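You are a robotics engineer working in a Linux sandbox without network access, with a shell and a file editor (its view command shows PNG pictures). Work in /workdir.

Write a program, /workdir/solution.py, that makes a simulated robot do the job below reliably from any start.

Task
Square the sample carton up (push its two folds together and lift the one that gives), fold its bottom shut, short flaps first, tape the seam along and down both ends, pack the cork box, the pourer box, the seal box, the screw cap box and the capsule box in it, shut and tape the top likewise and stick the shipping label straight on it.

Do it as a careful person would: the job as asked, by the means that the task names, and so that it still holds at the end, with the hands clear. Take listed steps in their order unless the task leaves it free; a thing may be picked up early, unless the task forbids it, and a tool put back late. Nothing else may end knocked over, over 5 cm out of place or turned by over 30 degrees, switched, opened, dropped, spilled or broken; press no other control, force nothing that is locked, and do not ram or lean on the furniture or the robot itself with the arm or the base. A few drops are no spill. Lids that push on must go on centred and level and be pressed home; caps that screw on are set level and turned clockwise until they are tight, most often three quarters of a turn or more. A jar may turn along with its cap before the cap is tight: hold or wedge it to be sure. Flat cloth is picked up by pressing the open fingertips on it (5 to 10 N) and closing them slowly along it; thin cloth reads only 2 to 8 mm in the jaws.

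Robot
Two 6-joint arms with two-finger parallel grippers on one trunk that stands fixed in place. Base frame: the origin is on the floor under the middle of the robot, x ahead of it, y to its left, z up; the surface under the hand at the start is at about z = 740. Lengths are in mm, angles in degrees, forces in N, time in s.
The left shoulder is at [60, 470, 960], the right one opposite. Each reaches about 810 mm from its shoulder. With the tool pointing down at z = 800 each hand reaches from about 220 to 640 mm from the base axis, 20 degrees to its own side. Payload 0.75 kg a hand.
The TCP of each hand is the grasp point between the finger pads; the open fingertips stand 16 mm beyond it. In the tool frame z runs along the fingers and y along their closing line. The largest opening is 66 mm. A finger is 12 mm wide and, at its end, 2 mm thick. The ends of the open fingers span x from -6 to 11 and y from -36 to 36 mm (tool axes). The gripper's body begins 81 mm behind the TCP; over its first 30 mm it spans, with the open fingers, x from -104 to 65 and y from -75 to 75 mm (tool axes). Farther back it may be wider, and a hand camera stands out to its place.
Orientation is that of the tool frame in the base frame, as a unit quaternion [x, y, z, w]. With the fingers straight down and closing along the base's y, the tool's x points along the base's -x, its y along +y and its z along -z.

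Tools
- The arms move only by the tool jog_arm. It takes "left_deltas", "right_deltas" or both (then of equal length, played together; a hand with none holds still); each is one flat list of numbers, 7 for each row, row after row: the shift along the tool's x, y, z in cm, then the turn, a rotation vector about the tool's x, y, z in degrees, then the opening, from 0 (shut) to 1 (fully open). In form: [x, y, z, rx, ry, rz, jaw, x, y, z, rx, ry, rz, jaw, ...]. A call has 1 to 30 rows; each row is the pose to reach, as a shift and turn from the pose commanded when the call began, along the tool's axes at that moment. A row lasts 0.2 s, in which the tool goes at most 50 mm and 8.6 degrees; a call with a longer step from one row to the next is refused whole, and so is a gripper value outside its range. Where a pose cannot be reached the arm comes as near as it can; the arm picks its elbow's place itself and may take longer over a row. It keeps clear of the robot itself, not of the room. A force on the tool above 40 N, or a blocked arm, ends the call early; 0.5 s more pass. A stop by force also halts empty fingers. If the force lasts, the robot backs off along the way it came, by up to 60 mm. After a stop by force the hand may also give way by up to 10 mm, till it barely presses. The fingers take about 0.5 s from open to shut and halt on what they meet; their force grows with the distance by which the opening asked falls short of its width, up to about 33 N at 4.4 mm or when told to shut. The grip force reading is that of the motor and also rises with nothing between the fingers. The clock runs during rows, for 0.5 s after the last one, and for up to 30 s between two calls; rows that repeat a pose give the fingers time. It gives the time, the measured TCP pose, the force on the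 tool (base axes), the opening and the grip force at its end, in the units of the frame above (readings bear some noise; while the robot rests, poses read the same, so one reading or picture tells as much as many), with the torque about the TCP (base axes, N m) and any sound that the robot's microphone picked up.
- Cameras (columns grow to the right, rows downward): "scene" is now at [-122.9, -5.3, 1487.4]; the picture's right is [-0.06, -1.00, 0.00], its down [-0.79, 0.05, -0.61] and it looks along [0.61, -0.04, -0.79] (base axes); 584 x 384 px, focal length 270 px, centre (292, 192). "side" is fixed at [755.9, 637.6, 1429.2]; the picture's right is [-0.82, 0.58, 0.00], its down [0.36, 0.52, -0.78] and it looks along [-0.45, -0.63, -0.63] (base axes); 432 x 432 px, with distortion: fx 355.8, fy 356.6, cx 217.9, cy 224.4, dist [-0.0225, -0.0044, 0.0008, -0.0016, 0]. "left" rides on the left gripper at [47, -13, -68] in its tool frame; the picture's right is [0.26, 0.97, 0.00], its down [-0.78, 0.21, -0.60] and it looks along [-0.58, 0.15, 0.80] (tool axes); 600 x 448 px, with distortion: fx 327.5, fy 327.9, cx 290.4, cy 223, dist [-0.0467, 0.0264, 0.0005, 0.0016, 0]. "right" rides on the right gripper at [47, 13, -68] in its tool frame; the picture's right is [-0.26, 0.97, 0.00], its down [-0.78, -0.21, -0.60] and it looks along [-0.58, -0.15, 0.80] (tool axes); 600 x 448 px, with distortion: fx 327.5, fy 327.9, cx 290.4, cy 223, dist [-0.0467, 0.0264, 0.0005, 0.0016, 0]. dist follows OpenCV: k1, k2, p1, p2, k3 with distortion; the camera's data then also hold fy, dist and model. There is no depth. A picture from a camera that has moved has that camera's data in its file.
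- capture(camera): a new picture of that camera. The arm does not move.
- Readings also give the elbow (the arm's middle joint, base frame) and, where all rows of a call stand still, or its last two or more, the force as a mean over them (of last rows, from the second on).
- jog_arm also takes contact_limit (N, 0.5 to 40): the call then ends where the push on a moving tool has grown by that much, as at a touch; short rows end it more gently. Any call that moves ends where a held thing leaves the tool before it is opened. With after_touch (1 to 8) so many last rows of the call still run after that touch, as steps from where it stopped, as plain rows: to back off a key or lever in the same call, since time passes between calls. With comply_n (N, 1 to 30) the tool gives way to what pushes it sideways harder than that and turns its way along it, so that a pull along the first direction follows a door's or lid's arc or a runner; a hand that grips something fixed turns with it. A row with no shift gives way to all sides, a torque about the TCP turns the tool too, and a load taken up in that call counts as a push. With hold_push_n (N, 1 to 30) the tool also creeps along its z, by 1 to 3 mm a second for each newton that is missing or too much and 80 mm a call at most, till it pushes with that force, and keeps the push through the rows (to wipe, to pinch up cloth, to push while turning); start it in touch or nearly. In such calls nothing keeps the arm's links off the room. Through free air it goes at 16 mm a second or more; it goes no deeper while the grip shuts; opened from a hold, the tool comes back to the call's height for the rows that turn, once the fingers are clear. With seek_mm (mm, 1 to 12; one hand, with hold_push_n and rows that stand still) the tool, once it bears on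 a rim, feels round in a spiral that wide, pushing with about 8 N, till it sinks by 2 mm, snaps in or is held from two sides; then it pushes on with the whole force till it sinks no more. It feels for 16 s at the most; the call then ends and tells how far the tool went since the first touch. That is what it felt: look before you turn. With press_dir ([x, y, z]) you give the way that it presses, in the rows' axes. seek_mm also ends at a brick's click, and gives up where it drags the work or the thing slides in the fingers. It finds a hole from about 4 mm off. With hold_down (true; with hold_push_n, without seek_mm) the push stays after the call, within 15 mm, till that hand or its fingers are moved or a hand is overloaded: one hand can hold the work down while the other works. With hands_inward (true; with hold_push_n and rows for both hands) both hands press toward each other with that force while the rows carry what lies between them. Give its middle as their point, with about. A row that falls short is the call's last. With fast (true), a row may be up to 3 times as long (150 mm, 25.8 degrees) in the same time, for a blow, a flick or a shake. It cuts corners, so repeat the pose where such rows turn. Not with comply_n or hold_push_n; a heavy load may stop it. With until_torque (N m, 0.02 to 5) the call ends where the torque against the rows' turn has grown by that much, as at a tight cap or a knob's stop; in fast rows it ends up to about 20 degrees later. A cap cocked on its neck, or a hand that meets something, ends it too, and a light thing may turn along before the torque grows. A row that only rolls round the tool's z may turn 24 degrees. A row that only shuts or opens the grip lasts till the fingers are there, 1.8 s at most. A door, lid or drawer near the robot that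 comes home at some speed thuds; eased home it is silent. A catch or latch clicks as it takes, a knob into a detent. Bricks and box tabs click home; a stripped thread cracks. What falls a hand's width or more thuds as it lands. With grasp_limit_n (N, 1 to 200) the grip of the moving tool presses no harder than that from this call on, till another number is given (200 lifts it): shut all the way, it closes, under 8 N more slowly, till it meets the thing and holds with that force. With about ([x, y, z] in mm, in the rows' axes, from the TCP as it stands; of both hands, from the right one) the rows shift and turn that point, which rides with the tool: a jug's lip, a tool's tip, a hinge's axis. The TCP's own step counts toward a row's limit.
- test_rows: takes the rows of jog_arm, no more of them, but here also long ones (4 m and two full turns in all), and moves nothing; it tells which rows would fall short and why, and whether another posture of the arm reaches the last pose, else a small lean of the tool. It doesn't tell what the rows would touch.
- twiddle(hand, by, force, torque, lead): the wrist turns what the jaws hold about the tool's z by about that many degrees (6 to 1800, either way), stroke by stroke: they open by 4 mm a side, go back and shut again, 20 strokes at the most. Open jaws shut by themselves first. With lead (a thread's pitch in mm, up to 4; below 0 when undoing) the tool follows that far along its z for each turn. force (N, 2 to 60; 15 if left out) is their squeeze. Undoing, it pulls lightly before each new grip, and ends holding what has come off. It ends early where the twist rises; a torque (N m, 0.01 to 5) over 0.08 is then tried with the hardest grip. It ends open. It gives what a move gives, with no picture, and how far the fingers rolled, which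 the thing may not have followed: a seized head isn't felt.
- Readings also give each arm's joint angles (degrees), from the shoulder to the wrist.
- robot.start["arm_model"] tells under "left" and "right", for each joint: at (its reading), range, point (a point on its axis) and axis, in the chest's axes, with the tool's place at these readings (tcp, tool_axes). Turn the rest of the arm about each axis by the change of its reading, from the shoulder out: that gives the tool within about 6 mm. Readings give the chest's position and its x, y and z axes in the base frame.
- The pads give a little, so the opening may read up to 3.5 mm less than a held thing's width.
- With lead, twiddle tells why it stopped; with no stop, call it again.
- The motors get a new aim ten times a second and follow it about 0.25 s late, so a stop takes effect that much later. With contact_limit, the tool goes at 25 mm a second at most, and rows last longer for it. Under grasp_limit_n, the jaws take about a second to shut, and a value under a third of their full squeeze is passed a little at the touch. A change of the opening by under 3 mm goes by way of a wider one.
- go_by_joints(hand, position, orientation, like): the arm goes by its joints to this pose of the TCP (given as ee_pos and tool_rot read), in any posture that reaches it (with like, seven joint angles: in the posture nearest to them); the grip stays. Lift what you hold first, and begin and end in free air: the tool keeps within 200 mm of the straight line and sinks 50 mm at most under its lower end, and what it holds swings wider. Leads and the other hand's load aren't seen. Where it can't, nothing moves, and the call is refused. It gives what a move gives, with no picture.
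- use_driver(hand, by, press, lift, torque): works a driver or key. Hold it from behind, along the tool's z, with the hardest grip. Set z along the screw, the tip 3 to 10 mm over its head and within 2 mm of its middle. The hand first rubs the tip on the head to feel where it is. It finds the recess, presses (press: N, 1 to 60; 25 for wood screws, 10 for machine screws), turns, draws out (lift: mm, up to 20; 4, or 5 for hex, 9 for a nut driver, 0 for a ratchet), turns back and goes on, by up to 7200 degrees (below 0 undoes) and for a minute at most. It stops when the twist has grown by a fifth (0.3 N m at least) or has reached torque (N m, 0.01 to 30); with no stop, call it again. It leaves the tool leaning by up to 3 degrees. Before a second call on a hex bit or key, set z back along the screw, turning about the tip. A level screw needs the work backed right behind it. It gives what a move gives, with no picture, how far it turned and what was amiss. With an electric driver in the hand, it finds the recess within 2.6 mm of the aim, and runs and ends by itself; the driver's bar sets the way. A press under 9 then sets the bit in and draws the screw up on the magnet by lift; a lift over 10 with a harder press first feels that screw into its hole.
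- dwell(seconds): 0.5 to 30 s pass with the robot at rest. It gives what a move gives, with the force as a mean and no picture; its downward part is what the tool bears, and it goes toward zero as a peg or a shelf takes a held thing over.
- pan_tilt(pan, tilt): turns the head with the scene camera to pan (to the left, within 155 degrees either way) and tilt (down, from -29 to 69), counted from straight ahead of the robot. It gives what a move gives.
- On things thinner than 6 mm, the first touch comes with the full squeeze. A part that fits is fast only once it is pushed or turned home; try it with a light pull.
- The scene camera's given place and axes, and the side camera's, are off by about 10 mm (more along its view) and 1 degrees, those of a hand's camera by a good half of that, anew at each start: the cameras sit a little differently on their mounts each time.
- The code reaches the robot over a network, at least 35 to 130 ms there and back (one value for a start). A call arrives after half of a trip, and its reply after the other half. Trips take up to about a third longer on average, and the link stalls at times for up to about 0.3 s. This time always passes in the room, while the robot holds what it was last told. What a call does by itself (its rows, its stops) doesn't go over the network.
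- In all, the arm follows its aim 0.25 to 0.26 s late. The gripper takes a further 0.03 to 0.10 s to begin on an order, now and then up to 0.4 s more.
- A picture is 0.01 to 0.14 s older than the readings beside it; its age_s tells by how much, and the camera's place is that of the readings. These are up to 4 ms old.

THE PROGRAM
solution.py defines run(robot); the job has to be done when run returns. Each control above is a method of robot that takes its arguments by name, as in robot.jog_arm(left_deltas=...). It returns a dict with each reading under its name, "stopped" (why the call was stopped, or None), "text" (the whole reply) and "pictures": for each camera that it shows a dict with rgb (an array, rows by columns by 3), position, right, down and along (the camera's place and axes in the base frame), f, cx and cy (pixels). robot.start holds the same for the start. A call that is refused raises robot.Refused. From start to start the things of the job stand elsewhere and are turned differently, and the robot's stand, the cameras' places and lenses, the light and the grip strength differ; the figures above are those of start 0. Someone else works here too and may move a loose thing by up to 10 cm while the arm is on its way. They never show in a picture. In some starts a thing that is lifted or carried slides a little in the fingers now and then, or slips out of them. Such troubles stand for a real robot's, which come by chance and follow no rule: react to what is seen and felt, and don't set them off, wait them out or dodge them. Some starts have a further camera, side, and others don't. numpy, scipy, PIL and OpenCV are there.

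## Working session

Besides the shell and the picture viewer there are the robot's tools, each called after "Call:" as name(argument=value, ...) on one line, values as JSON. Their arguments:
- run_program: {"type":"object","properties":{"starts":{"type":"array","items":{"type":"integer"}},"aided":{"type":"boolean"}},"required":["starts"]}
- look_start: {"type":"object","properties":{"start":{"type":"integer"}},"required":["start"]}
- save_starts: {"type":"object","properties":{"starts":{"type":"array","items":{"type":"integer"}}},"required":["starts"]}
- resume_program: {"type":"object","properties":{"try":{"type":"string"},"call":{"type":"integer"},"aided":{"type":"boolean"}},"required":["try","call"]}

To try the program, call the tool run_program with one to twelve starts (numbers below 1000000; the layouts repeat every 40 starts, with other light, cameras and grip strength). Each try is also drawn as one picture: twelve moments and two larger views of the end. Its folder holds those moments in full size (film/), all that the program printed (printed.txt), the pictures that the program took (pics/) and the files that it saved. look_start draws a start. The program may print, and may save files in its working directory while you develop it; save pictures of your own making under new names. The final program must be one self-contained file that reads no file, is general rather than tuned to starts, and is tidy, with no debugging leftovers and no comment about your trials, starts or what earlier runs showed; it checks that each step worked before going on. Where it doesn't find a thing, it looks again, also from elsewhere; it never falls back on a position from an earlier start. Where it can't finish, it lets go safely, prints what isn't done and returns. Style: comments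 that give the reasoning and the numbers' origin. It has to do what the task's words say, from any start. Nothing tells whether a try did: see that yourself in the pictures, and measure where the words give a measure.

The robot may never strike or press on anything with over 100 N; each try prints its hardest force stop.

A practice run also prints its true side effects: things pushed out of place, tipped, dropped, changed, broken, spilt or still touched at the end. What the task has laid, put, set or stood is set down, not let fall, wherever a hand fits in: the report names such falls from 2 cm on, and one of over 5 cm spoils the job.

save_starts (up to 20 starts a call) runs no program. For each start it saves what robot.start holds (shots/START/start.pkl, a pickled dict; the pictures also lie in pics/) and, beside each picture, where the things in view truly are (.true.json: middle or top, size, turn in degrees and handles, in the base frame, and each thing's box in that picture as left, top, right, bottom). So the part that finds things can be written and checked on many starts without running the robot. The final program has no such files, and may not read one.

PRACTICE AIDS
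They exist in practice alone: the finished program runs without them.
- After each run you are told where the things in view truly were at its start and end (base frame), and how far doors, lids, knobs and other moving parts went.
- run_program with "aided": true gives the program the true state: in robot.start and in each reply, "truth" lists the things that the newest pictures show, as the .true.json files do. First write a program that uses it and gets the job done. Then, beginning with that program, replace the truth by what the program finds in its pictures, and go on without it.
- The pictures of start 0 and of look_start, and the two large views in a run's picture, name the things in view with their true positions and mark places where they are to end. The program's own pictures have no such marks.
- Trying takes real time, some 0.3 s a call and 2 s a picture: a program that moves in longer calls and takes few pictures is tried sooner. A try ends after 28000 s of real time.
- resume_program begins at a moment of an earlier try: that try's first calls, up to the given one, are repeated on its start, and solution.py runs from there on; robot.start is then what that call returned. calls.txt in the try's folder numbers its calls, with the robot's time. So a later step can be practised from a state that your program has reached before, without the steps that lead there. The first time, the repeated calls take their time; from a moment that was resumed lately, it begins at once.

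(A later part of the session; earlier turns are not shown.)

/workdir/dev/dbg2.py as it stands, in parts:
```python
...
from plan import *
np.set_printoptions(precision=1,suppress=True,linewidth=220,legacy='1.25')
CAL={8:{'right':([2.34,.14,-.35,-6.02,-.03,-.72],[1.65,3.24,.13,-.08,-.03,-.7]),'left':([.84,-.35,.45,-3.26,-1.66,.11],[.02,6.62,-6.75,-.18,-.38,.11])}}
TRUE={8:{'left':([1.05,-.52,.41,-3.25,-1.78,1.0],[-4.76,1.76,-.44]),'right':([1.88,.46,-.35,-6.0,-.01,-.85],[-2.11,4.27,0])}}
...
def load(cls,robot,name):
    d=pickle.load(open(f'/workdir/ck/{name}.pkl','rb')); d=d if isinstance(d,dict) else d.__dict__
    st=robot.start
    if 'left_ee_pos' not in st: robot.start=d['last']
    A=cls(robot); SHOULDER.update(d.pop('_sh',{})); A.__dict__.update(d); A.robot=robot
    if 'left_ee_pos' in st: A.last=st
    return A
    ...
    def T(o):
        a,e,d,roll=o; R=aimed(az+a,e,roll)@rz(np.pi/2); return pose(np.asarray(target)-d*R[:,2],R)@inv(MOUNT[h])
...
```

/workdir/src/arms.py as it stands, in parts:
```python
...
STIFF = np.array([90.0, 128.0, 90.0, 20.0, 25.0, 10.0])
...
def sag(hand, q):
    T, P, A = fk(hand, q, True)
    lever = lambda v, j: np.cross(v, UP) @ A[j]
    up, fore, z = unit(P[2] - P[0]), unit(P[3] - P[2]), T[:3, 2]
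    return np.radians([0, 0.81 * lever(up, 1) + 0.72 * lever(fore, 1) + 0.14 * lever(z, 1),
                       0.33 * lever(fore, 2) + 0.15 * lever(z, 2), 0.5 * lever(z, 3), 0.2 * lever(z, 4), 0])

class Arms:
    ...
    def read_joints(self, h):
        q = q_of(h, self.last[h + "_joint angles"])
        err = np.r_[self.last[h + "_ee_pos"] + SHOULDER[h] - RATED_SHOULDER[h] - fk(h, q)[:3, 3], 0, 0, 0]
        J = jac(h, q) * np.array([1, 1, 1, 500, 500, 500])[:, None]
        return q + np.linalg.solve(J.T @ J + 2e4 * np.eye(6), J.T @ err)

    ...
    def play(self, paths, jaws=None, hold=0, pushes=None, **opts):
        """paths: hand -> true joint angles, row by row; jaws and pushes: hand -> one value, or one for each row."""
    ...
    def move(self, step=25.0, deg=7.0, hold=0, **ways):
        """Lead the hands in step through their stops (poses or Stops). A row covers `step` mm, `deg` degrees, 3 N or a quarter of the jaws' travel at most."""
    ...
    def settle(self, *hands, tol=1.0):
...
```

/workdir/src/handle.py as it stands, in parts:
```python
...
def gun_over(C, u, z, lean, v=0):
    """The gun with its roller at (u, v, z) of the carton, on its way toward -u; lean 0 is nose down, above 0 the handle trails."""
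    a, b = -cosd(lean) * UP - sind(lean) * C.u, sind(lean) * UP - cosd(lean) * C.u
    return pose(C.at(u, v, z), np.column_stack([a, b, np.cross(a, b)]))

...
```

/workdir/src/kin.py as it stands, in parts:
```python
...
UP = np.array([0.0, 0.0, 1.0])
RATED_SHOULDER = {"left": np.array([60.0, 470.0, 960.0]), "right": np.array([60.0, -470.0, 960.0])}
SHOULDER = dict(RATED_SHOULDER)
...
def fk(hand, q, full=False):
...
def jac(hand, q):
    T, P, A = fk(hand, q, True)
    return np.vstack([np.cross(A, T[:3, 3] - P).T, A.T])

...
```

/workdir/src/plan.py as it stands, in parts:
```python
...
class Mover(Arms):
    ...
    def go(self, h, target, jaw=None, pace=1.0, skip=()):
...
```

View /workdir/tmp/a.png

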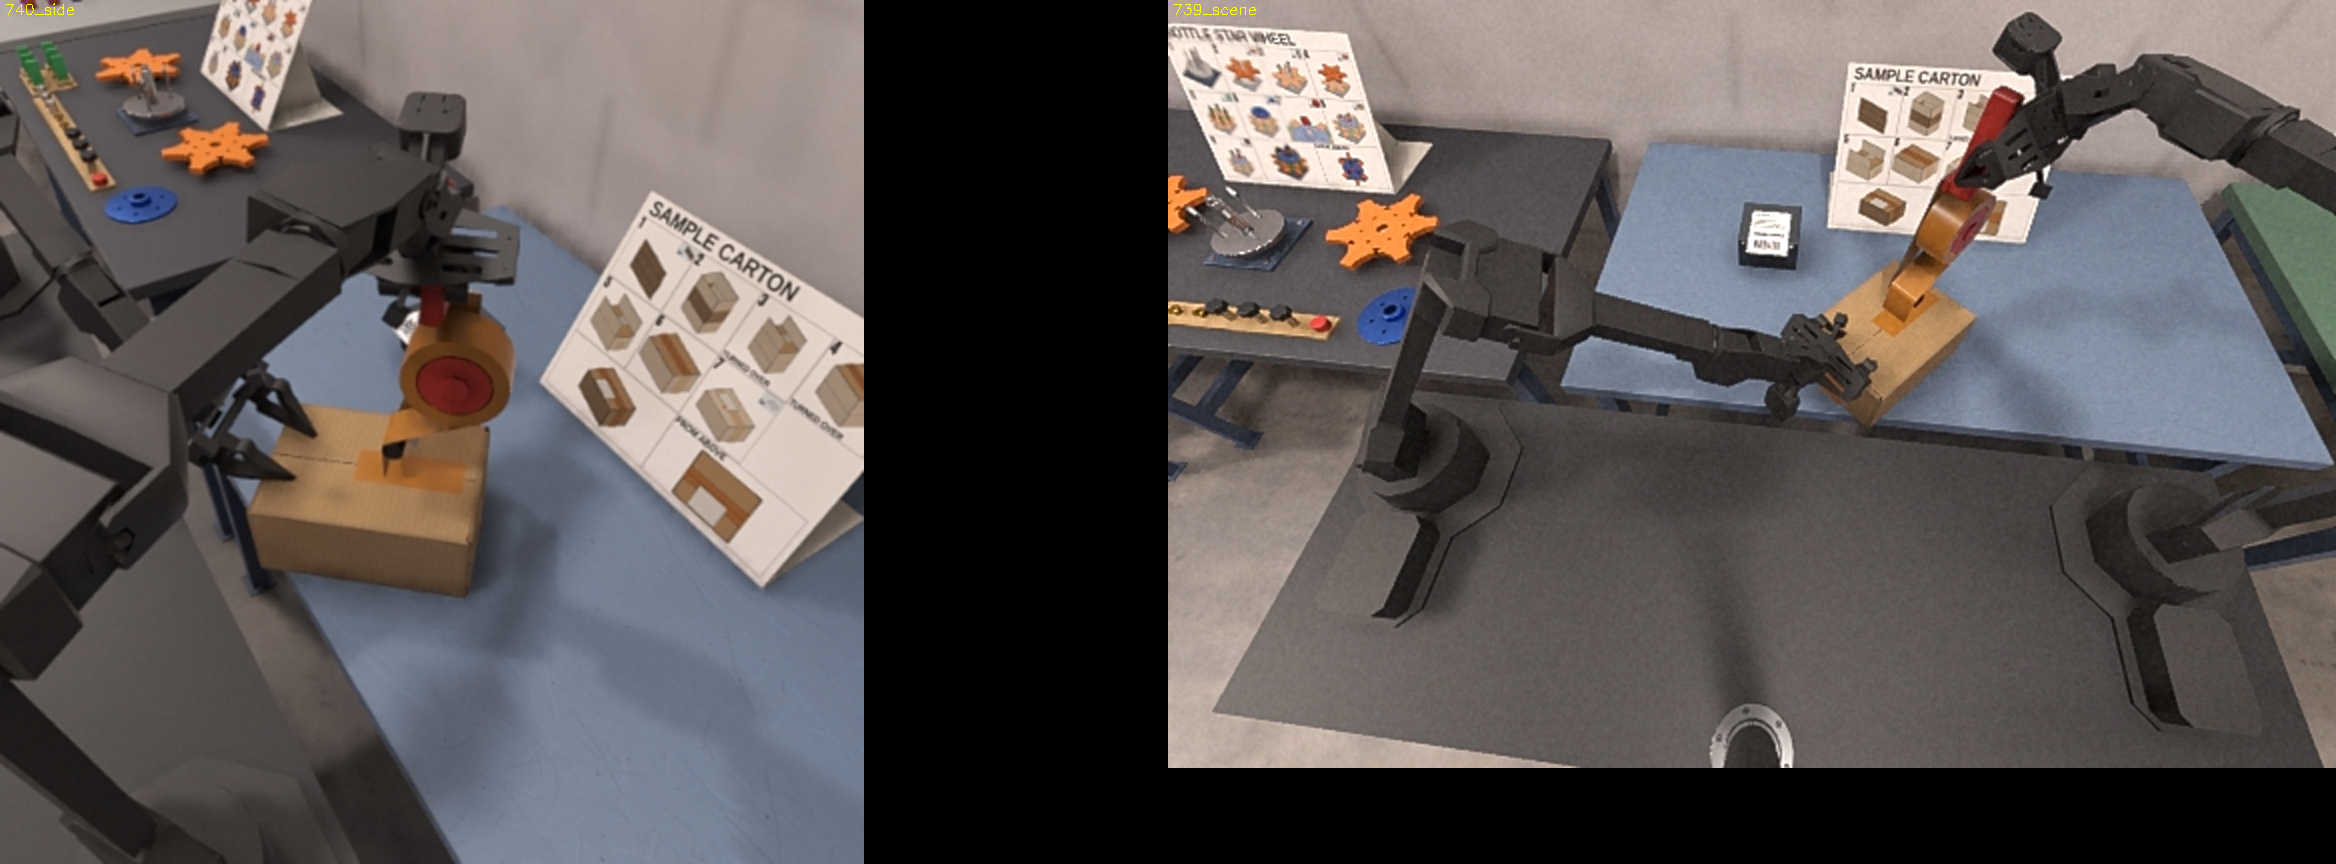

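```bash
cd /workdir; cat > tmp/f1.py <<'E'
import sys; sys.path[:0]=['/workdir/dev']
from dbg2 import *
import arms
D=pickle.load(open('runs/057_start8/d.pkl','rb')); h='right'
SHOULDER[h]=RATED_SHOULDER[h]+TRUE[8][h][1]
for d in D:
    q=d['q']; R=fk(h,q)[:3,:3]; J=jac(h,q); C=d['C'][:3,:3]
    P=J[:3]+np.cross(J[3:].T,R@d['point']).T
    w,at=d['load']; Pw=J[:3]+np.cross(J[3:].T,R@at).T
    borne=sag(h,q)+Pw.T@(w*UP)*1e-3/STIFF
    defl=d['cmd']-q-borne
    print(np.round(d['push']@C,0),'way',d['way'].round().astype(int),'defl',np.degrees(defl).round(2),'unit u',np.degrees(P.T@C[:,0]*1e-3/STIFF).round(2),'z',np.degrees(P.T@C[:,2]*1e-3/STIFF).round(2),d['op']) if 1 else 0
for k in (3,20):
    d=D[k];q=d['q']; R=fk(h,q)[:3,:3]; J=jac(h,q); C=d['C'][:3,:3]
    P=C.T@(J[:3]+np.cross(J[3:].T,R@d['point']).T); print(np.degrees(q).round()); print(P.round()); print((P@np.diag(1e-3/STIFF)@P.T).round(2))
E
sed -i 's/precision=1/precision=2/' dev/dbg2.py; python3 tmp/f1.py
```

```text
[0. 0. 0.] way [ 1 -1  1  1 -1 -1] defl [ 0.07 -0.53  0.07 -0.62 -0.58  0.03] unit u [-0.29 -0.06 -0.16 -0.25 -0.52 -0.38] z [ 0.   -0.18 -0.09  0.72  0.34  0.57] 21.7
[-4. -0.  0.] way [ 1 -1  1  1 -1 -1] defl [ 1.45 -0.16  0.59 -0.48  0.03  1.83] unit u [-0.28 -0.06 -0.16 -0.23 -0.51 -0.37] z [ 0.   -0.18 -0.08  0.72  0.35  0.58] 22.0
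[-8. -0.  0.] way [ 1 -1  1  1 -1 -1] defl [ 2.63  0.1   1.08 -0.22  0.63  3.13] unit u [-0.28 -0.06 -0.15 -0.22 -0.49 -0.36] z [ 0.   -0.17 -0.08  0.73  0.36  0.59] 23.2
[-8. -0.  0.] way [ 1 -1 -1  1  1  1] defl [ 2.94 -0.38 -0.26 -0.51  1.06  4.67] unit u [-0.28 -0.05 -0.15 -0.22 -0.49 -0.36] z [ 0.   -0.17 -0.07  0.73  0.36  0.59] 23.2
[-8. -0.  0.] way [ 1 -1 -1  0  1  1] defl [ 2.94 -0.4  -0.43 -0.71  1.08  4.66] unit u [-0.28 -0.05 -0.15 -0.23 -0.48 -0.36] z [ 0.   -0.17 -0.08  0.73  0.35  0.59] 23.2
[-8. -0.  0.] way [ 1 -1 -1  0  1  1] defl [ 2.95 -0.68  0.12 -0.59  0.73  3.67] unit u [-0.28 -0.05 -0.14 -0.25 -0.47 -0.35] z [ 0.   -0.17 -0.08  0.73  0.34  0.59] 23.2
[-8. -0.  0.] way [ 1  1  1  0 -1 -1] defl [ 3.02  1.8   0.51 -0.31  0.47  2.96] unit u [-0.28 -0.05 -0.15 -0.23 -0.48 -0.35] z [ 0.   -0.17 -0.07  0.73  0.35  0.59] 23.2
[-8. -0.  0.] way [ 1  1  1  1 -1 -1] defl [ 3.2   1.66  0.68 -0.21  0.15  2.91] unit u [-0.28 -0.05 -0.15 -0.22 -0.48 -0.35] z [ 0.   -0.17 -0.07  0.72  0.36  0.59] 23.2
[-8. -0.  0.] way [ 1  1  1  1 -1 -1] defl [ 3.24  1.58  0.87 -0.2  -0.02  3.01] unit u [-0.28 -0.06 -0.15 -0.21 -0.49 -0.34] z [ 0.   -0.17 -0.07  0.72  0.37  0.6 ] 23.2
[-8. -0.  0.] way [ 1 -1 -1  1  1  1] defl [ 3.12 -0.87  0.23 -0.72  0.67  3.85] unit u [-0.28 -0.05 -0.15 -0.22 -0.48 -0.35] z [ 0.   -0.17 -0.07  0.73  0.36  0.6 ] 23.2
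[-8. -0.  0.] way [ 1 -1 -1  0  1  1] defl [ 3.03 -0.9   0.47 -0.61  0.49  3.65] unit u [-0.28 -0.05 -0.15 -0.23 -0.48 -0.35] z [ 0.   -0.17 -0.07  0.73  0.35  0.59] 23.2
[0. 0. 0.] way [ 1 -1 -1  0  1  1] defl [-0.15 -0.52 -0.35 -1.3  -0.43 -0.02] unit u [-0.29 -0.05 -0.15 -0.27 -0.51 -0.38] z [ 0.   -0.18 -0.09  0.73  0.32  0.57] 22.9
[0. 0. 0.] way [-1  1 -1 -1  1  1] defl [-0.15  2.08 -1.9  -1.35  0.38  0.58] unit u [-0.28 -0.06 -0.14 -0.3  -0.5  -0.38] z [ 0.   -0.19 -0.09  0.72  0.29  0.57] 22.6
[0. 0. 0.] way [ 1 -1  1 -1 -1  1] defl [ 0.09 -0.74  0.41 -1.31 -0.22  0.13] unit u [-0.28 -0.03 -0.14 -0.52 -0.55 -0.52] z [ 0.   -0.2  -0.13  0.64  0.14  0.45] 22.0
[0. 0. 0.] way [ 1 -1  1 -1 -1  1] defl [ 0.17 -0.73  0.96 -0.67  0.15  0.03] unit u [-0.29 -0.01 -0.1  -0.88 -0.43 -0.67] z [ 0.   -0.21 -0.25  0.24 -0.2   0.12] 21.7
[0. 0. 0.] way [ 1  1  1  1 -1 -1] defl [-0.05  1.28  0.81 -0.35  0.78 -0.29] unit u [-0.29 -0.02 -0.11 -0.84 -0.46 -0.67] z [ 0.   -0.21 -0.25  0.24 -0.2   0.12] 21.7
[ 0.  0. -4.] way [ 1  1  1  1 -1 -1] defl [ 0.07  2.09  1.67 -1.07  1.52 -0.94] unit u [-0.29 -0.02 -0.11 -0.84 -0.46 -0.67] z [ 0.   -0.21 -0.25  0.23 -0.2   0.12] 21.7
[ 0.  0. -8.] way [ 1  1  1  1 -1 -1] defl [ 0.23  2.83  2.63 -0.72  1.65 -2.16] unit u [-0.28 -0.02 -0.11 -0.85 -0.45 -0.67] z [ 0.   -0.2  -0.25  0.22 -0.2   0.12] 22.3
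[ 0.  0. -8.] way [ 1 -1  1 -1 -1  1] defl [ 0.58  1.43  2.06 -1.07  0.95 -1.26] unit u [-0.28 -0.02 -0.11 -0.86 -0.43 -0.67] z [ 0.   -0.2  -0.25  0.21 -0.19  0.11] 22.9
[ 0.  0. -8.] way [ 1 -1  1 -1 -1  1] defl [ 0.74  1.71  1.74 -1.02  1.21 -0.59] unit u [-0.28 -0.02 -0.1  -0.88 -0.39 -0.67] z [ 0.   -0.2  -0.25  0.19 -0.2   0.11] 22.9
[ 0.  0. -8.] way [ 1 -1  1 -1 -1  1] defl [ 0.81  1.8   1.6  -0.81  1.65 -0.55] unit u [-0.28 -0.02 -0.08 -0.89 -0.34 -0.67] z [ 0.   -0.2  -0.25  0.17 -0.22  0.11] 22.9
[ 0.  0. -8.] way [ 1 -1  1 -1 -1  1] defl [ 0.74  1.67  1.83 -0.69  1.33 -0.69] unit u [-0.28 -0.01 -0.07 -0.91 -0.29 -0.67] z [ 0.   -0.2  -0.25  0.16 -0.23  0.11] 22.9
[ 0.  0. -8.] way [ 1 -1  1 -1 -1  1] defl [ 0.85  1.68  1.89 -0.67  1.24 -0.66] unit u [-0.28 -0.01 -0.05 -0.92 -0.23 -0.67] z [ 0.   -0.2  -0.26  0.15 -0.24  0.11] 22.9
[ 0.  0. -8.] way [-1  1 -1  1  1 -1] defl [-0.32  2.3   1.41 -1.27  1.14 -3.98] unit u [-0.28 -0.01 -0.06 -0.91 -0.28 -0.66] z [ 0.   -0.2  -0.25  0.19 -0.21  0.14] 23.2
[ 0.  0. -8.] way [-1  1 -1  1  1 -1] defl [-1.    2.17  1.37 -1.51  1.05 -5.55] unit u [-0.28 -0.01 -0.08 -0.9  -0.32 -0.66] z [ 0.   -0.2  -0.25  0.22 -0.19  0.15] 23.2
[ 0.  0. -8.] way [-1  1 -1  1  1 -1] defl [-1.    2.21  1.17 -1.9   1.21 -5.51] unit u [-0.28 -0.02 -0.09 -0.88 -0.38 -0.66] z [ 0.   -0.2  -0.24  0.24 -0.18  0.16] 23.2
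[ 0.  0. -8.] way [ 1 -1  1 -1 -1  1] defl [ 0.34  1.69  1.44 -1.4   1.63 -1.55] unit u [-0.28 -0.01 -0.08 -0.89 -0.34 -0.67] z [ 0.   -0.2  -0.25  0.19 -0.22  0.12] 23.2
[0. 0. 0.] way [ 1 -1  1 -1 -1  1] defl [-0.02  0.13 -0.25  0.12  0.68 -0.32] unit u [-0.28 -0.01 -0.08 -0.89 -0.34 -0.67] z [ 0.   -0.2  -0.26  0.19 -0.23  0.12] 22.3
[0. 0. 0.] way [ 1 -1 -1 -1  1  1] defl [ 0.01 -0.49 -0.26  0.05  1.08 -0.33] unit u [-0.29 -0.01 -0.07 -0.94 -0.31 -0.67] z [ 0.   -0.2  -0.26  0.19 -0.24  0.12] 22.3
[ -7.  51.  56.  58.  90. -49.]
[[-440. -120. -237.  -78. -212.  -62.]
 [ 162.  -85. -168.  243. -259.   24.]
 [   0. -387. -117.  253.  156.  103.]]
[[ 5.37  0.82 -2.29]
 [ 0.82  6.35  2.19]
 [-2.29  2.19  6.57]]
[ 30.  -3. 103.  13.  45. -24.]
[[-439.  -34. -129. -311. -150. -118.]
 [  81. -101. -388.  115. -329.   30.]
 [   0. -442. -397.   61.  -96.   19.]]
[[9.45 0.01 0.1 ]
 [0.01 6.92 3.74]
 [0.1  3.74 3.87]]
```

```bash
cd /workdir; cat > tmp/f2.py <<'E'
import sys; sys.path[:0]=['/workdir/dev']
from dbg2 import *
D=pickle.load(open('runs/057_start8/d.pkl','rb')); h='right'
SHOULDER[h]=RATED_SHOULDER[h]+TRUE[8][h][1]; off=np.radians(TRUE[8][h][0])
X=[];Y=[]
for d in D:
    q=d['q']-off; J=jac(h,q)
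    tau=-J.T@np.r_[np.array(d['F'])*1e-3,d['M']]
    X.append(tau); Y.append(d['cmd']-d['q']-sag(h,d['q']))
    print(tau.round(2),np.degrees(Y[-1]).round(2),d['way'].round())
X=np.array(X);Y=np.array(Y)
for j in range(6):
    c=np.polyfit(X[:,j],Y[:,j],1); print(j,1/c[0],np.degrees(c[1]),np.degrees(np.std(Y[:,j]-np.polyval(c,X[:,j]))))
E
python3 tmp/f2.py
```

```text
[ 3.09 -4.27  0.75  0.86  3.76  0.12] [ 0.07 -1.2  -0.36  0.97 -0.02  0.56] [ 1. -1.  1.  1. -1. -1.]
[ 1.56 -2.96 -0.92  1.83  1.28  0.49] [ 1.45 -0.82  0.17  1.13  0.62  2.38] [ 1. -1.  1.  1. -1. -1.]
[ 4.1  -1.57  2.19  1.16  4.27  0.79] [ 2.63 -0.55  0.67  1.42  1.24  3.7 ] [ 1. -1.  1.  1. -1. -1.]
[ 4.53 -3.85  0.45  2.11  3.73  0.9 ] [ 2.94 -1.03 -0.67  1.12  1.67  5.25] [ 1. -1. -1.  1.  1.  1.]
[ 4.89 -4.02  0.35  2.25  3.7   0.88] [ 2.94 -1.05 -0.84  0.93  1.67  5.23] [ 1. -1. -1.  0.  1.  1.]
[ 4.23 -4.13  0.22  2.09  3.62  0.77] [ 2.95 -1.32 -0.28  1.05  1.29  4.24] [ 1. -1. -1. -0.  1.  1.]
[4.39 1.11 2.29 0.88 2.04 0.71] [3.02 1.16 0.11 1.32 1.06 3.54] [ 1.  1.  1.  0. -1. -1.]
[4.35 1.59 2.64 0.78 2.13 0.72] [3.2  1.02 0.28 1.41 0.78 3.49] [ 1.  1.  1.  1. -1. -1.]
[4.53 1.19 2.32 0.94 2.01 0.71] [3.24 0.93 0.47 1.42 0.63 3.6 ] [ 1.  1.  1.  1. -1. -1.]
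[ 4.   -3.48  0.35  2.02  3.25  0.82] [ 3.12 -1.52 -0.17  0.91  1.29  4.43] [ 1. -1. -1.  1.  1.  1.]
[ 4.56 -4.07  0.25  2.05  3.63  0.74] [ 3.03 -1.55  0.06  1.02  1.08  4.23] [ 1. -1. -1.  0.  1.  1.]
[ 2.13 -4.31  0.13  0.7   3.09  0.09] [-0.15 -1.18 -0.79  0.31  0.08  0.52] [ 1. -1. -1.  0.  1.  1.]
[-2.71 -1.57 -2.84  0.86 -2.8   0.16] [-0.15  1.4  -2.33  0.25  0.83  1.11] [-1.  1. -1. -1.  1.  1.]
[ 3.07 -2.29  1.87  0.19  3.51  0.09] [ 0.09 -1.43 -0.14  0.07 -0.16  0.45] [ 1. -1.  1. -1. -1.  1.]
[ 1.45 -2.74  1.05  0.08  1.64 -0.14] [ 0.17 -1.37  0.17 -0.36 -0.59 -0.12] [ 1. -1.  1. -1. -1.  1.]
[ 0.22  0.92  1.29 -0.13  0.26 -0.  ] [-0.05  0.63  0.02 -0.04  0.03 -0.44] [ 1.  1.  1.  1. -1. -1.]
[ 0.26  4.98  5.46 -1.03  1.83 -0.19] [ 0.07  1.45  0.88 -0.76  0.78 -1.1 ] [ 1.  1.  1.  1. -1. -1.]
[ 0.61  8.38  7.63 -1.34  2.09 -0.29] [ 0.23  2.19  1.85 -0.45  0.92 -2.32] [ 1.  1.  1.  1. -1. -1.]
[ 1.14  4.43  5.63 -0.9   2.12 -0.26] [ 0.58  0.8   1.28 -0.83  0.23 -1.41] [ 1. -1.  1. -1. -1.  1.]
[ 1.39  5.26  6.37 -0.72  2.   -0.2 ] [ 0.74  1.1   0.96 -0.83  0.46 -0.75] [ 1. -1.  1. -1. -1.  1.]
[ 1.27  5.71  6.74 -0.71  2.13 -0.22] [ 0.81  1.19  0.82 -0.67  0.87 -0.72] [ 1. -1.  1. -1. -1.  1.]
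[ 1.03  5.28  6.07 -0.65  1.84 -0.22] [ 0.74  1.06  1.04 -0.61  0.55 -0.85] [ 1. -1.  1. -1. -1.  1.]
[ 0.79  5.86  6.88 -0.74  2.22 -0.26] [ 0.85  1.08  1.11 -0.64  0.45 -0.83] [ 1. -1.  1. -1. -1.  1.]
[-0.98  5.33  3.1  -1.56 -0.13 -0.56] [-0.32  1.69  0.64 -1.12  0.41 -4.1 ] [-1.  1. -1.  1.  1. -1.]
[-1.48  5.32  4.01 -2.11  0.14 -0.73] [-1.    1.56  0.6  -1.29  0.35 -5.64] [-1.  1. -1.  1.  1. -1.]
[-1.54  4.58  2.76 -2.09 -0.16 -0.8 ] [-1.    1.59  0.4  -1.63  0.52 -5.6 ] [-1.  1. -1.  1.  1. -1.]
[ 0.6   4.87  6.17 -1.22  2.18 -0.4 ] [ 0.34  1.08  0.66 -1.24  0.87 -1.7 ] [ 1. -1.  1. -1. -1.  1.]
[-0.03 -3.21 -3.61  0.32 -1.37 -0.05] [-0.02 -0.49 -1.04  0.28 -0.11 -0.48] [ 1. -1.  1. -1. -1.  1.]
[ 0.49 -4.69 -3.27  0.41 -0.31 -0.09] [ 0.01 -1.11 -1.06  0.22  0.28 -0.49] [ 1. -1. -1. -1.  1.  1.]
0 98.884340992583 0.015754801096011364 0.6734671905395851
1 214.50274144189265 0.020189949677594816 0.5184454135589641
2 232.51206538178863 -0.4083698876887886 0.38832126428034247
3 86.51962771000778 -0.027741442085839868 0.3887775706099414
4 470.0788710709939 0.3986825908027209 0.4963455936708045
5 9.958820613624312 -0.15255507383305064 0.515961775128049
```

```bash
cd /workdir; cat > tmp/f2.py <<'E'
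import sys; sys.path[:0]=['/workdir/dev']
from dbg2 import *
D=pickle.load(open('runs/057_start8/d.pkl','rb')); h='right'
SHOULDER[h]=RATED_SHOULDER[h]+TRUE[8][h][1]; off=np.radians(TRUE[8][h][0])
for mode in (0,1):
  X=[];Y=[]
  for d in D:
    q=d['q']-off; T,P,Ax=fk(h,q,True); F=np.array(d['F']); M=np.array(d['M'])+mode*np.cross(T[:3,3]-P[3],F)*1e-3
    tau=-np.r_[np.cross(Ax[:3],P[3]-P[:3])@F*1e-3,Ax[3:]@M]
    X.append(tau); Y.append(d['cmd']-d['q']-sag(h,d['q']))
    if mode==0: print(tau.round(2),np.degrees(Y[-1]).round(2),d['way'].round())
  X=np.array(X);Y=np.array(Y)
  for j in range(6):
    c=np.polyfit(X[:,j],Y[:,j],1); print(j,1/c[0],np.degrees(c[1]),np.degrees(np.std(Y[:,j]-np.polyval(c,X[:,j]))))
E
python3 tmp/f2.py
```

```text
[ 0.2  -6.08 -1.06  0.21 -0.14  0.12] [ 0.07 -1.2  -0.36  0.97 -0.02  0.56] [ 1. -1.  1.  1. -1. -1.]
[ 1.2  -3.91 -1.87  0.53  0.65  0.49] [ 1.45 -0.82  0.17  1.13  0.62  2.38] [ 1. -1.  1.  1. -1. -1.]
[ 1.11 -4.15 -0.38  0.75  1.07  0.79] [ 2.63 -0.55  0.67  1.42  1.24  3.7 ] [ 1. -1.  1.  1. -1. -1.]
[ 2.31 -6.31 -2.    0.55  1.09  0.9 ] [ 2.94 -1.03 -0.67  1.12  1.67  5.25] [ 1. -1. -1.  1.  1.  1.]
[ 2.69 -6.47 -2.1   0.57  1.04  0.88] [ 2.94 -1.05 -0.84  0.93  1.67  5.23] [ 1. -1. -1.  0.  1.  1.]
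[ 1.95 -6.5  -2.15  0.5   0.99  0.77] [ 2.95 -1.32 -0.28  1.05  1.29  4.24] [ 1. -1. -1. -0.  1.  1.]
[ 3.18 -0.45  0.73  0.81  0.46  0.71] [3.02 1.16 0.11 1.32 1.06 3.54] [ 1.  1.  1.  0. -1. -1.]
[ 3.06 -0.01  1.04  0.91  0.48  0.72] [3.2  1.02 0.28 1.41 0.78 3.49] [ 1.  1.  1.  1. -1. -1.]
[ 3.4  -0.33  0.8   0.88  0.45  0.71] [3.24 0.93 0.47 1.42 0.63 3.6 ] [ 1.  1.  1.  1. -1. -1.]
[ 2.13 -5.66 -1.83  0.59  0.93  0.82] [ 3.12 -1.52 -0.17  0.91  1.29  4.43] [ 1. -1. -1.  1.  1.  1.]
[ 2.3  -6.38 -2.06  0.45  0.99  0.74] [ 3.03 -1.55  0.06  1.02  1.08  4.23] [ 1. -1. -1.  0.  1.  1.]
[-0.31 -5.82 -1.38 -0.05 -0.14  0.09] [-0.15 -1.18 -0.79  0.31  0.08  0.52] [ 1. -1. -1.  0.  1.  1.]
[-0.07 -0.36 -1.63 -0.07  0.28  0.16] [-0.15  1.4  -2.33  0.25  0.83  1.11] [-1.  1. -1. -1.  1.  1.]
[ 0.35 -4.51 -0.35 -0.08 -0.2   0.09] [ 0.09 -1.43 -0.14  0.07 -0.16  0.45] [ 1. -1.  1. -1. -1.  1.]
[ 0.56 -4.14 -0.35 -0.22 -0.26 -0.14] [ 0.17 -1.37  0.17 -0.36 -0.59 -0.12] [ 1. -1.  1. -1. -1.  1.]
[ 0.19  0.63  1.01  0.02 -0.39 -0.  ] [-0.05  0.63  0.02 -0.04  0.03 -0.44] [ 1.  1.  1.  1. -1. -1.]
[-0.06  3.03  3.51 -0.26  0.09 -0.19] [ 0.07  1.45  0.88 -0.76  0.78 -1.1 ] [ 1.  1.  1.  1. -1. -1.]
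[ 0.27  6.15  5.4  -0.33  0.07 -0.29] [ 0.23  2.19  1.85 -0.45  0.92 -2.32] [ 1.  1.  1.  1. -1. -1.]
[ 0.57  2.29  3.5  -0.42 -0.03 -0.26] [ 0.58  0.8   1.28 -0.83  0.23 -1.41] [ 1. -1.  1. -1. -1.  1.]
[ 0.91  3.25  4.36 -0.29 -0.49 -0.2 ] [ 0.74  1.1   0.96 -0.83  0.46 -0.75] [ 1. -1.  1. -1. -1.  1.]
[ 0.82  3.57  4.6  -0.31 -0.43 -0.22] [ 0.81  1.19  0.82 -0.67  0.87 -0.72] [ 1. -1.  1. -1. -1.  1.]
[ 0.71  3.43  4.22 -0.36 -0.42 -0.22] [ 0.74  1.06  1.04 -0.61  0.55 -0.85] [ 1. -1.  1. -1. -1.  1.]
[ 0.49  3.62  4.64 -0.41 -0.3  -0.26] [ 0.85  1.08  1.11 -0.64  0.45 -0.83] [ 1. -1.  1. -1. -1.  1.]
[-0.53  5.23  3.   -0.91 -0.29 -0.56] [-0.32  1.69  0.64 -1.12  0.41 -4.1 ] [-1.  1. -1.  1.  1. -1.]
[-1.    4.85  3.54 -1.12 -0.59 -0.73] [-1.    1.56  0.6  -1.29  0.35 -5.64] [-1.  1. -1.  1.  1. -1.]
[-1.09  4.4   2.57 -1.18 -0.19 -0.8 ] [-1.    1.59  0.4  -1.63  0.52 -5.6 ] [-1.  1. -1.  1.  1. -1.]
[ 0.25  2.6   3.9  -0.7  -0.11 -0.4 ] [ 0.34  1.08  0.66 -1.24  0.87 -1.7 ] [ 1. -1.  1. -1. -1.  1.]
[ 0.11 -1.79 -2.19 -0.07 -0.25 -0.05] [-0.02 -0.49 -1.04  0.28 -0.11 -0.48] [ 1. -1.  1. -1. -1.  1.]
[ 0.19 -4.26 -2.83 -0.14  0.19 -0.09] [ 0.01 -1.11 -1.06  0.22  0.28 -0.49] [ 1. -1. -1. -1.  1.  1.]
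0 51.899124511385125 0.0676894980634854 0.4083043992753295
1 207.85195139546104 0.4114398712560938 0.3999728230209738
2 216.2821601164585 -0.06969211427647483 0.48183562485173226
3 36.023458432893925 0.1253784663249529 0.24422567469522213
4 75.5400641835853 0.5058565580651002 0.35090300452482875
5 9.958820613624308 -0.1525550738330504 0.5159617751280487
0 51.899124511385125 0.0676894980634854 0.4083043992753295
1 207.85195139546104 0.4114398712560938 0.3999728230209738
2 216.2821601164585 -0.06969211427647483 0.48183562485173226
3 86.51962771000775 -0.027741442085839712 0.3887775706099413
4 470.0788710709941 0.3986825908027209 0.4963455936708045
5 9.958820613624312 -0.152555073833051 0.5159617751280491
```

```bash
cd /workdir; cat > tmp/f3.py <<'E'
import sys; sys.path[:0]=['/workdir/dev']
from dbg2 import *
from scipy.optimize import least_squares
D=pickle.load(open('runs/057_start8/d.pkl','rb')); h='right'
SHOULDER[h]=RATED_SHOULDER[h]+TRUE[8][h][1]
rows=[]
for i,d in enumerate(D):
    q=d['q']; R=fk(h,q)[:3,:3]; J=jac(h,q); C=d['C'][:3,:3]
    P=C.T@(J[:3]+np.cross(J[3:].T,R@d['point']).T); w,at=d['load']; Pw=J[:3]+np.cross(J[3:].T,R@at).T
    mv=np.clip(np.degrees(q-D[i-1]['q'])/.15,-1,1) if i else d['way']
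    free=i in (0,12,13,14,28); still=np.abs(d['goal']-D[i-1]['goal']).max()<1e-3
    if i in (12,13,14,28): mv=d['way']
    rows.append((P,Pw[2],sag(h,q),d['cmd']-q,mv,free,still,i))
rows=[r for r in rows if r[7] not in (1,11,15,16,27)]
def res(x,show=False):
    K=np.r_[90,x[:5]]; w,mu,mw=x[5:8]; F=x[8:].reshape(-1,3); out=[]
    for (P,Pw,s,d,mv,free,still,i),f in zip(rows,F):
        ext=P.T@f*1e-3/K; b=s+Pw*w*1e-3/K
        m=np.r_[[mu]*3,[mw]*3]
        e=np.degrees(d-b-ext-mv*(RUB+0.42*np.abs(b)+m*(np.abs(b+ext)-np.abs(b))))
        out+=[*(e/[.1,.2,.3,.25,.25,.4]),*(f*(5 if free else np.array([.01,0.05 if still else 1,.01])))]
        if show: print(i,f.round(1),e.round(2))
    return np.array(out)
x=least_squares(res,np.r_[STIFF[1:],3,.2,.2,np.zeros(3*len(rows))],loss='soft_l1').x
print(x[:8]); res(x,True)
E
python3 tmp/f3.py
```

```text
[283.01 617.96  71.76 130.34  10.01   4.35   0.18   0.06]
0 [-0. -0. -0.] [-0.01  0.23 -0.65 -0.22  0.04  0.24]
2 [-9.9 -0.  -2. ] [ 0.01 -0.37  0.2  -0.03  0.   -0.07]
3 [-13.    0.3  -1.1] [ 0.01 -0.08 -0.55  0.24  0.12 -0.27]
4 [-10.6  -0.3   0. ] [-0.01  0.08 -0.65  0.03  0.21 -0.03]
5 [-10.4   0.5  -1. ] [ 0.02 -0.26 -0.08  0.39  0.05 -0.38]
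6 [-11.9   0.2  -1.1] [-0.    0.3  -0.41  0.46  0.17 -0.18]
7 [-14.3   0.1  -3. ] [ 0.01 -0.02 -0.3  -0.11 -0.2   0.13]
8 [-12.2   0.   -1.7] [ 0.   -0.   -0.06 -0.18 -0.27  0.22]
9 [-9.7 -0.4 -0.8] [ 0.01 -0.46  0.03 -0.51 -0.05  0.1 ]
10 [-9.3  0.9 -0.6] [ 0.02 -0.42  0.3   0.31 -0.05 -0.29]
12 [ 0. -0.  0.] [-0.05  0.83 -1.85  0.18  0.5  -0.09]
13 [ 0.  0. -0.] [ 0.02 -0.   -0.44  0.02 -0.04 -0.32]
14 [-0.  0.  0.] [ 0.08 -0.14 -0.13 -0.27 -0.13 -0.14]
17 [ -0.9   1.6 -25. ] [ 0.   -0.04  1.11  0.81  0.05 -0.39]
18 [ -1.3   0.7 -20.4] [ 0.02  0.01  0.33  0.1  -0.49 -0.17]
19 [ -2.    0.2 -22.5] [-0.02  0.14 -0.12 -0.01 -0.06  0.25]
20 [ -2.4  -0.2 -23.9] [-0.04  0.13 -0.35  0.06  0.19  0.25]
21 [ -2.    0.1 -22.7] [-0.02  0.1  -0.06  0.03 -0.02  0.18]
22 [ -2.3   0.3 -23.6] [ 0.    0.06 -0.03 -0.14 -0.16  0.14]
23 [  1.    0.2 -18.6] [ 0.07 -0.15  0.52 -0.17 -0.32 -0.36]
24 [  2.9   0.1 -17. ] [ 0.04 -0.11  0.55  0.11 -0.14 -0.61]
25 [  2.9  -0.2 -18.2] [ 0.04 -0.21  0.31 -0.09  0.01 -0.26]
26 [ -0.9  -0.3 -23.1] [-0.03  0.09 -0.46 -0.07  0.31  0.41]
28 [ 0.1 -0.  -0. ] [-0.06  0.09 -0.42  0.35  0.23 -0.43]
```

```bash
cd /workdir; cat > solution.py <<'E'
import sys; sys.path[:0]=['/workdir/dev']
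from dbg2 import *
from handle import *
def run(robot):
    A=load(Taper,robot,'056_start8_gun'); A.calls=606; C=A.carton; h='right'; D=[]
    A.share=0
    A.go(h,gun_over(C,60,40,0)@A.gun,pace=.8); A.settle(h)
    A.move(right=[gun_over(C,60,15,0)@A.gun,Stop(push=-7*UP)],step=8)
    rng=np.random.default_rng(0)
    for i in range(40):
        A.trim[h]=np.radians(rng.normal(0,1,6)*[.35,.5,.6,.8,.8,1.2])
        A.play({h:[A.goal[h]]},hold=3)
        D.append(dict(cmd=ik(h,A.sent[h]),q=A.read_joints(h),F=A.last['right_force'],M=A.last['right_wrist_torque']))
    pickle.dump(D,open('d.pkl','wb'))
E
cat > tmp/f4.py <<'E'
import sys; sys.path[:0]=['/workdir/dev']
from dbg2 import *
D=pickle.load(open(sys.argv[1]+'/d.pkl','rb')); h='right'
E=np.array([d['cmd']-d['q'] for d in D]); W=np.array([np.r_[d['F'],d['M']] for d in D]); q=np.mean([d['q'] for d in D],0)
X=np.c_[E,np.ones(len(E))]; B=np.linalg.lstsq(X,W,rcond=None)[0]; print('res',(W-X@B).std(0)); print(np.degrees(E.std(0)))
T,P,Ax=fk(h,q,True); J=jac(h,q); J[:3]*=1e-3
print('full'); print(-J.T@B[:6].T)
G=np.zeros((6,6)); G[:3,:3]=np.cross(Ax[:3],P[3]-P[:3])*1e-3; G[3:,3:]=Ax[3:]; print('wrist'); print(-G@B[:6].T)
E
```

```text
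(no output)
```

Call:
resume_program(try="056_start8", call=606, aided=true)

```text
start 8: the program ran to its end; ended at 951 s after 46 calls; force stops 0; side effects: sample carton back top is still touched; sample carton front top is still touched; carton gun is still touched; picture: runs/058_start8/film.png
truly, at the start (base frame, mm): sample carton middle [445.0, -165.0, 742.0], turned -90.0 degrees; cork box middle [326.0, 32.0, 759.0], turned -162.0 degrees; sample carton inside top [400.0, -165.0, 828.0], turned -90.0 degrees; pourer box middle [420.0, 50.0, 760.0], turned -93.0 degrees; seal box middle [342.0, 160.0, 757.0], turned -141.0 degrees; screw cap box middle [372.0, 253.0, 758.0], turned -11.0 degrees; capsule box middle [498.0, 204.0, 760.0], turned -21.0 degrees; shipping label middle [605.0, 60.0, 815.0], turned -90.0 degrees; sample carton left bottom flap middle [355.0, -130.0, 749.0], turned to 0.0 degrees (shut 90.0, open 0.0); sample carton front bottom flap middle [351.0, -165.0, 742.0], turned to 0.0 degrees (shut 90.0, open 0.0); sample carton left wall middle [445.0, -130.0, 749.0], turned to 2.0 degrees (shut 90.0, open 0.0); sample carton left top flap middle [535.0, -130.0, 749.0], turned to 0.0 degrees (shut 90.0, open 0.0); sample carton back bottom flap middle [351.0, -335.0, 752.0], turned to 0.0 degrees (shut 90.0, open 0.0); sample carton front top flap middle [539.0, -165.0, 742.0], turned to 0.0 degrees (shut 90.0, open 0.0); sample carton back wall middle [445.0, -335.0, 752.0], turned to 178.0 degrees (shut 90.0, open 0.0); sample carton right bottom flap middle [355.0, -370.0, 745.0], turned to -0.0 degrees (shut 90.0, open 0.0)
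truly, at the end (base frame, mm): sample carton middle [443.0, -96.0, 792.0], turned -42.0 degrees; pourer box middle [423.0, -199.0, 805.0], turned -42.0 degrees; shipping label middle [605.0, 60.0, 815.0], turned -90.0 degrees; sample carton left top flap middle [327.0, -108.0, 839.0], turned to 90.0 degrees (shut 90.0, open 0.0); sample carton left wall middle [294.0, -80.0, 792.0], turned to 89.6 degrees (shut 90.0, open 0.0); red tape gun middle [471.0, -236.0, 994.0], turned 131.0 degrees; sample carton back top flap middle [356.0, -194.0, 843.0], turned to 90.3 degrees (shut 90.0, open 0.0); sample carton front top flap middle [414.0, -129.0, 843.0], turned to 90.3 degrees (shut 90.0, open 0.0); sample carton back wall middle [327.0, -226.0, 792.0], turned to 90.4 degrees (shut 90.0, open 0.0); sample carton right top flap middle [443.0, -214.0, 839.0], turned to 90.0 degrees (shut 90.0, open 0.0); sample carton right wall middle [475.0, -243.0, 792.0], turned to 89.6 degrees (shut 90.0, open 0.0); label feeder middle [631.0, 60.0, 777.0], turned -90.0 degrees; leaflet middle [809.0, -270.0, 873.0], turned -90.0 degrees
truly, parts that move: sample carton left bottom flap turns from 90 (shut) to 0 (open) degrees: 0 at the start, 0 to 0 on the way, 0 at the end; sample carton front bottom flap turns from 90 (shut) to 0 (open) degrees: 0 at the start, 0 to 0 on the way, 0 at the end; sample carton left wall turns from 90 (shut) to 0 (open) degrees: 2 at the start, 2 to 89.6 on the way, 89.6 at the end; sample carton left top flap turns from 90 (shut) to 0 (open) degrees: 0 at the start, 0 to 90 on the way, 90 at the end; sample carton back bottom flap turns from 90 (shut) to 0 (open) degrees: 0 at the start, 0 to 0 on the way, 0 at the end; sample carton front top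 flap turns from 90 (shut) to 0 (open) degrees: 0 at the start, 0 to 90.3 on the way, 90.3 at the end; sample carton back wall turns from 90 (shut) to 0 (open) degrees: 178 at the start, 90.4 to 178 on the way, 90.4 at the end; sample carton right bottom flap turns from 90 (shut) to 0 (open) degrees: -0 at the start, -0 to -0 on the way, -0 at the end
call 612 None ['heard: rip']
call 620 None ['heard: rip']
call 639 None ['heard: rip']
call 641 None ['heard: rip']
call 652 None ['heard: rip']
```

```bash
cd /workdir; python3 tmp/f4.py runs/058_start8
```

```text
res [1.6  0.81 1.65 0.11 0.19 0.08]
[0.39 0.44 0.42 0.45 0.35 0.89]
full
[[ 27.95   1.24  26.13  22.54   3.47  12.33]
 [ 25.   130.87 131.06  -9.76 -22.01  -5.7 ]
 [  8.44  -4.3  197.72  13.9   63.89  -0.14]
 [ 14.98  -3.43 -24.65  27.12  -6.67   8.03]
 [ -1.67 -63.42  81.    13.78  85.99   4.77]
 [  2.78  -1.74  -1.73  12.76   3.34   4.01]]
wrist
[[  22.25   26.3     8.2    15.1   -21.91   10.14]
 [  30.55  188.67   48.66  -19.32 -105.1    -9.29]
 [  13.98   53.5   115.32    4.34  -19.2    -3.73]
 [   9.28   -2.93   -5.2    22.24   -2.12    3.45]
 [  -3.01  -25.11   -0.78   -1.71   56.2     2.12]
 [   2.78   -1.74   -1.73   12.76    3.34    4.01]]
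```

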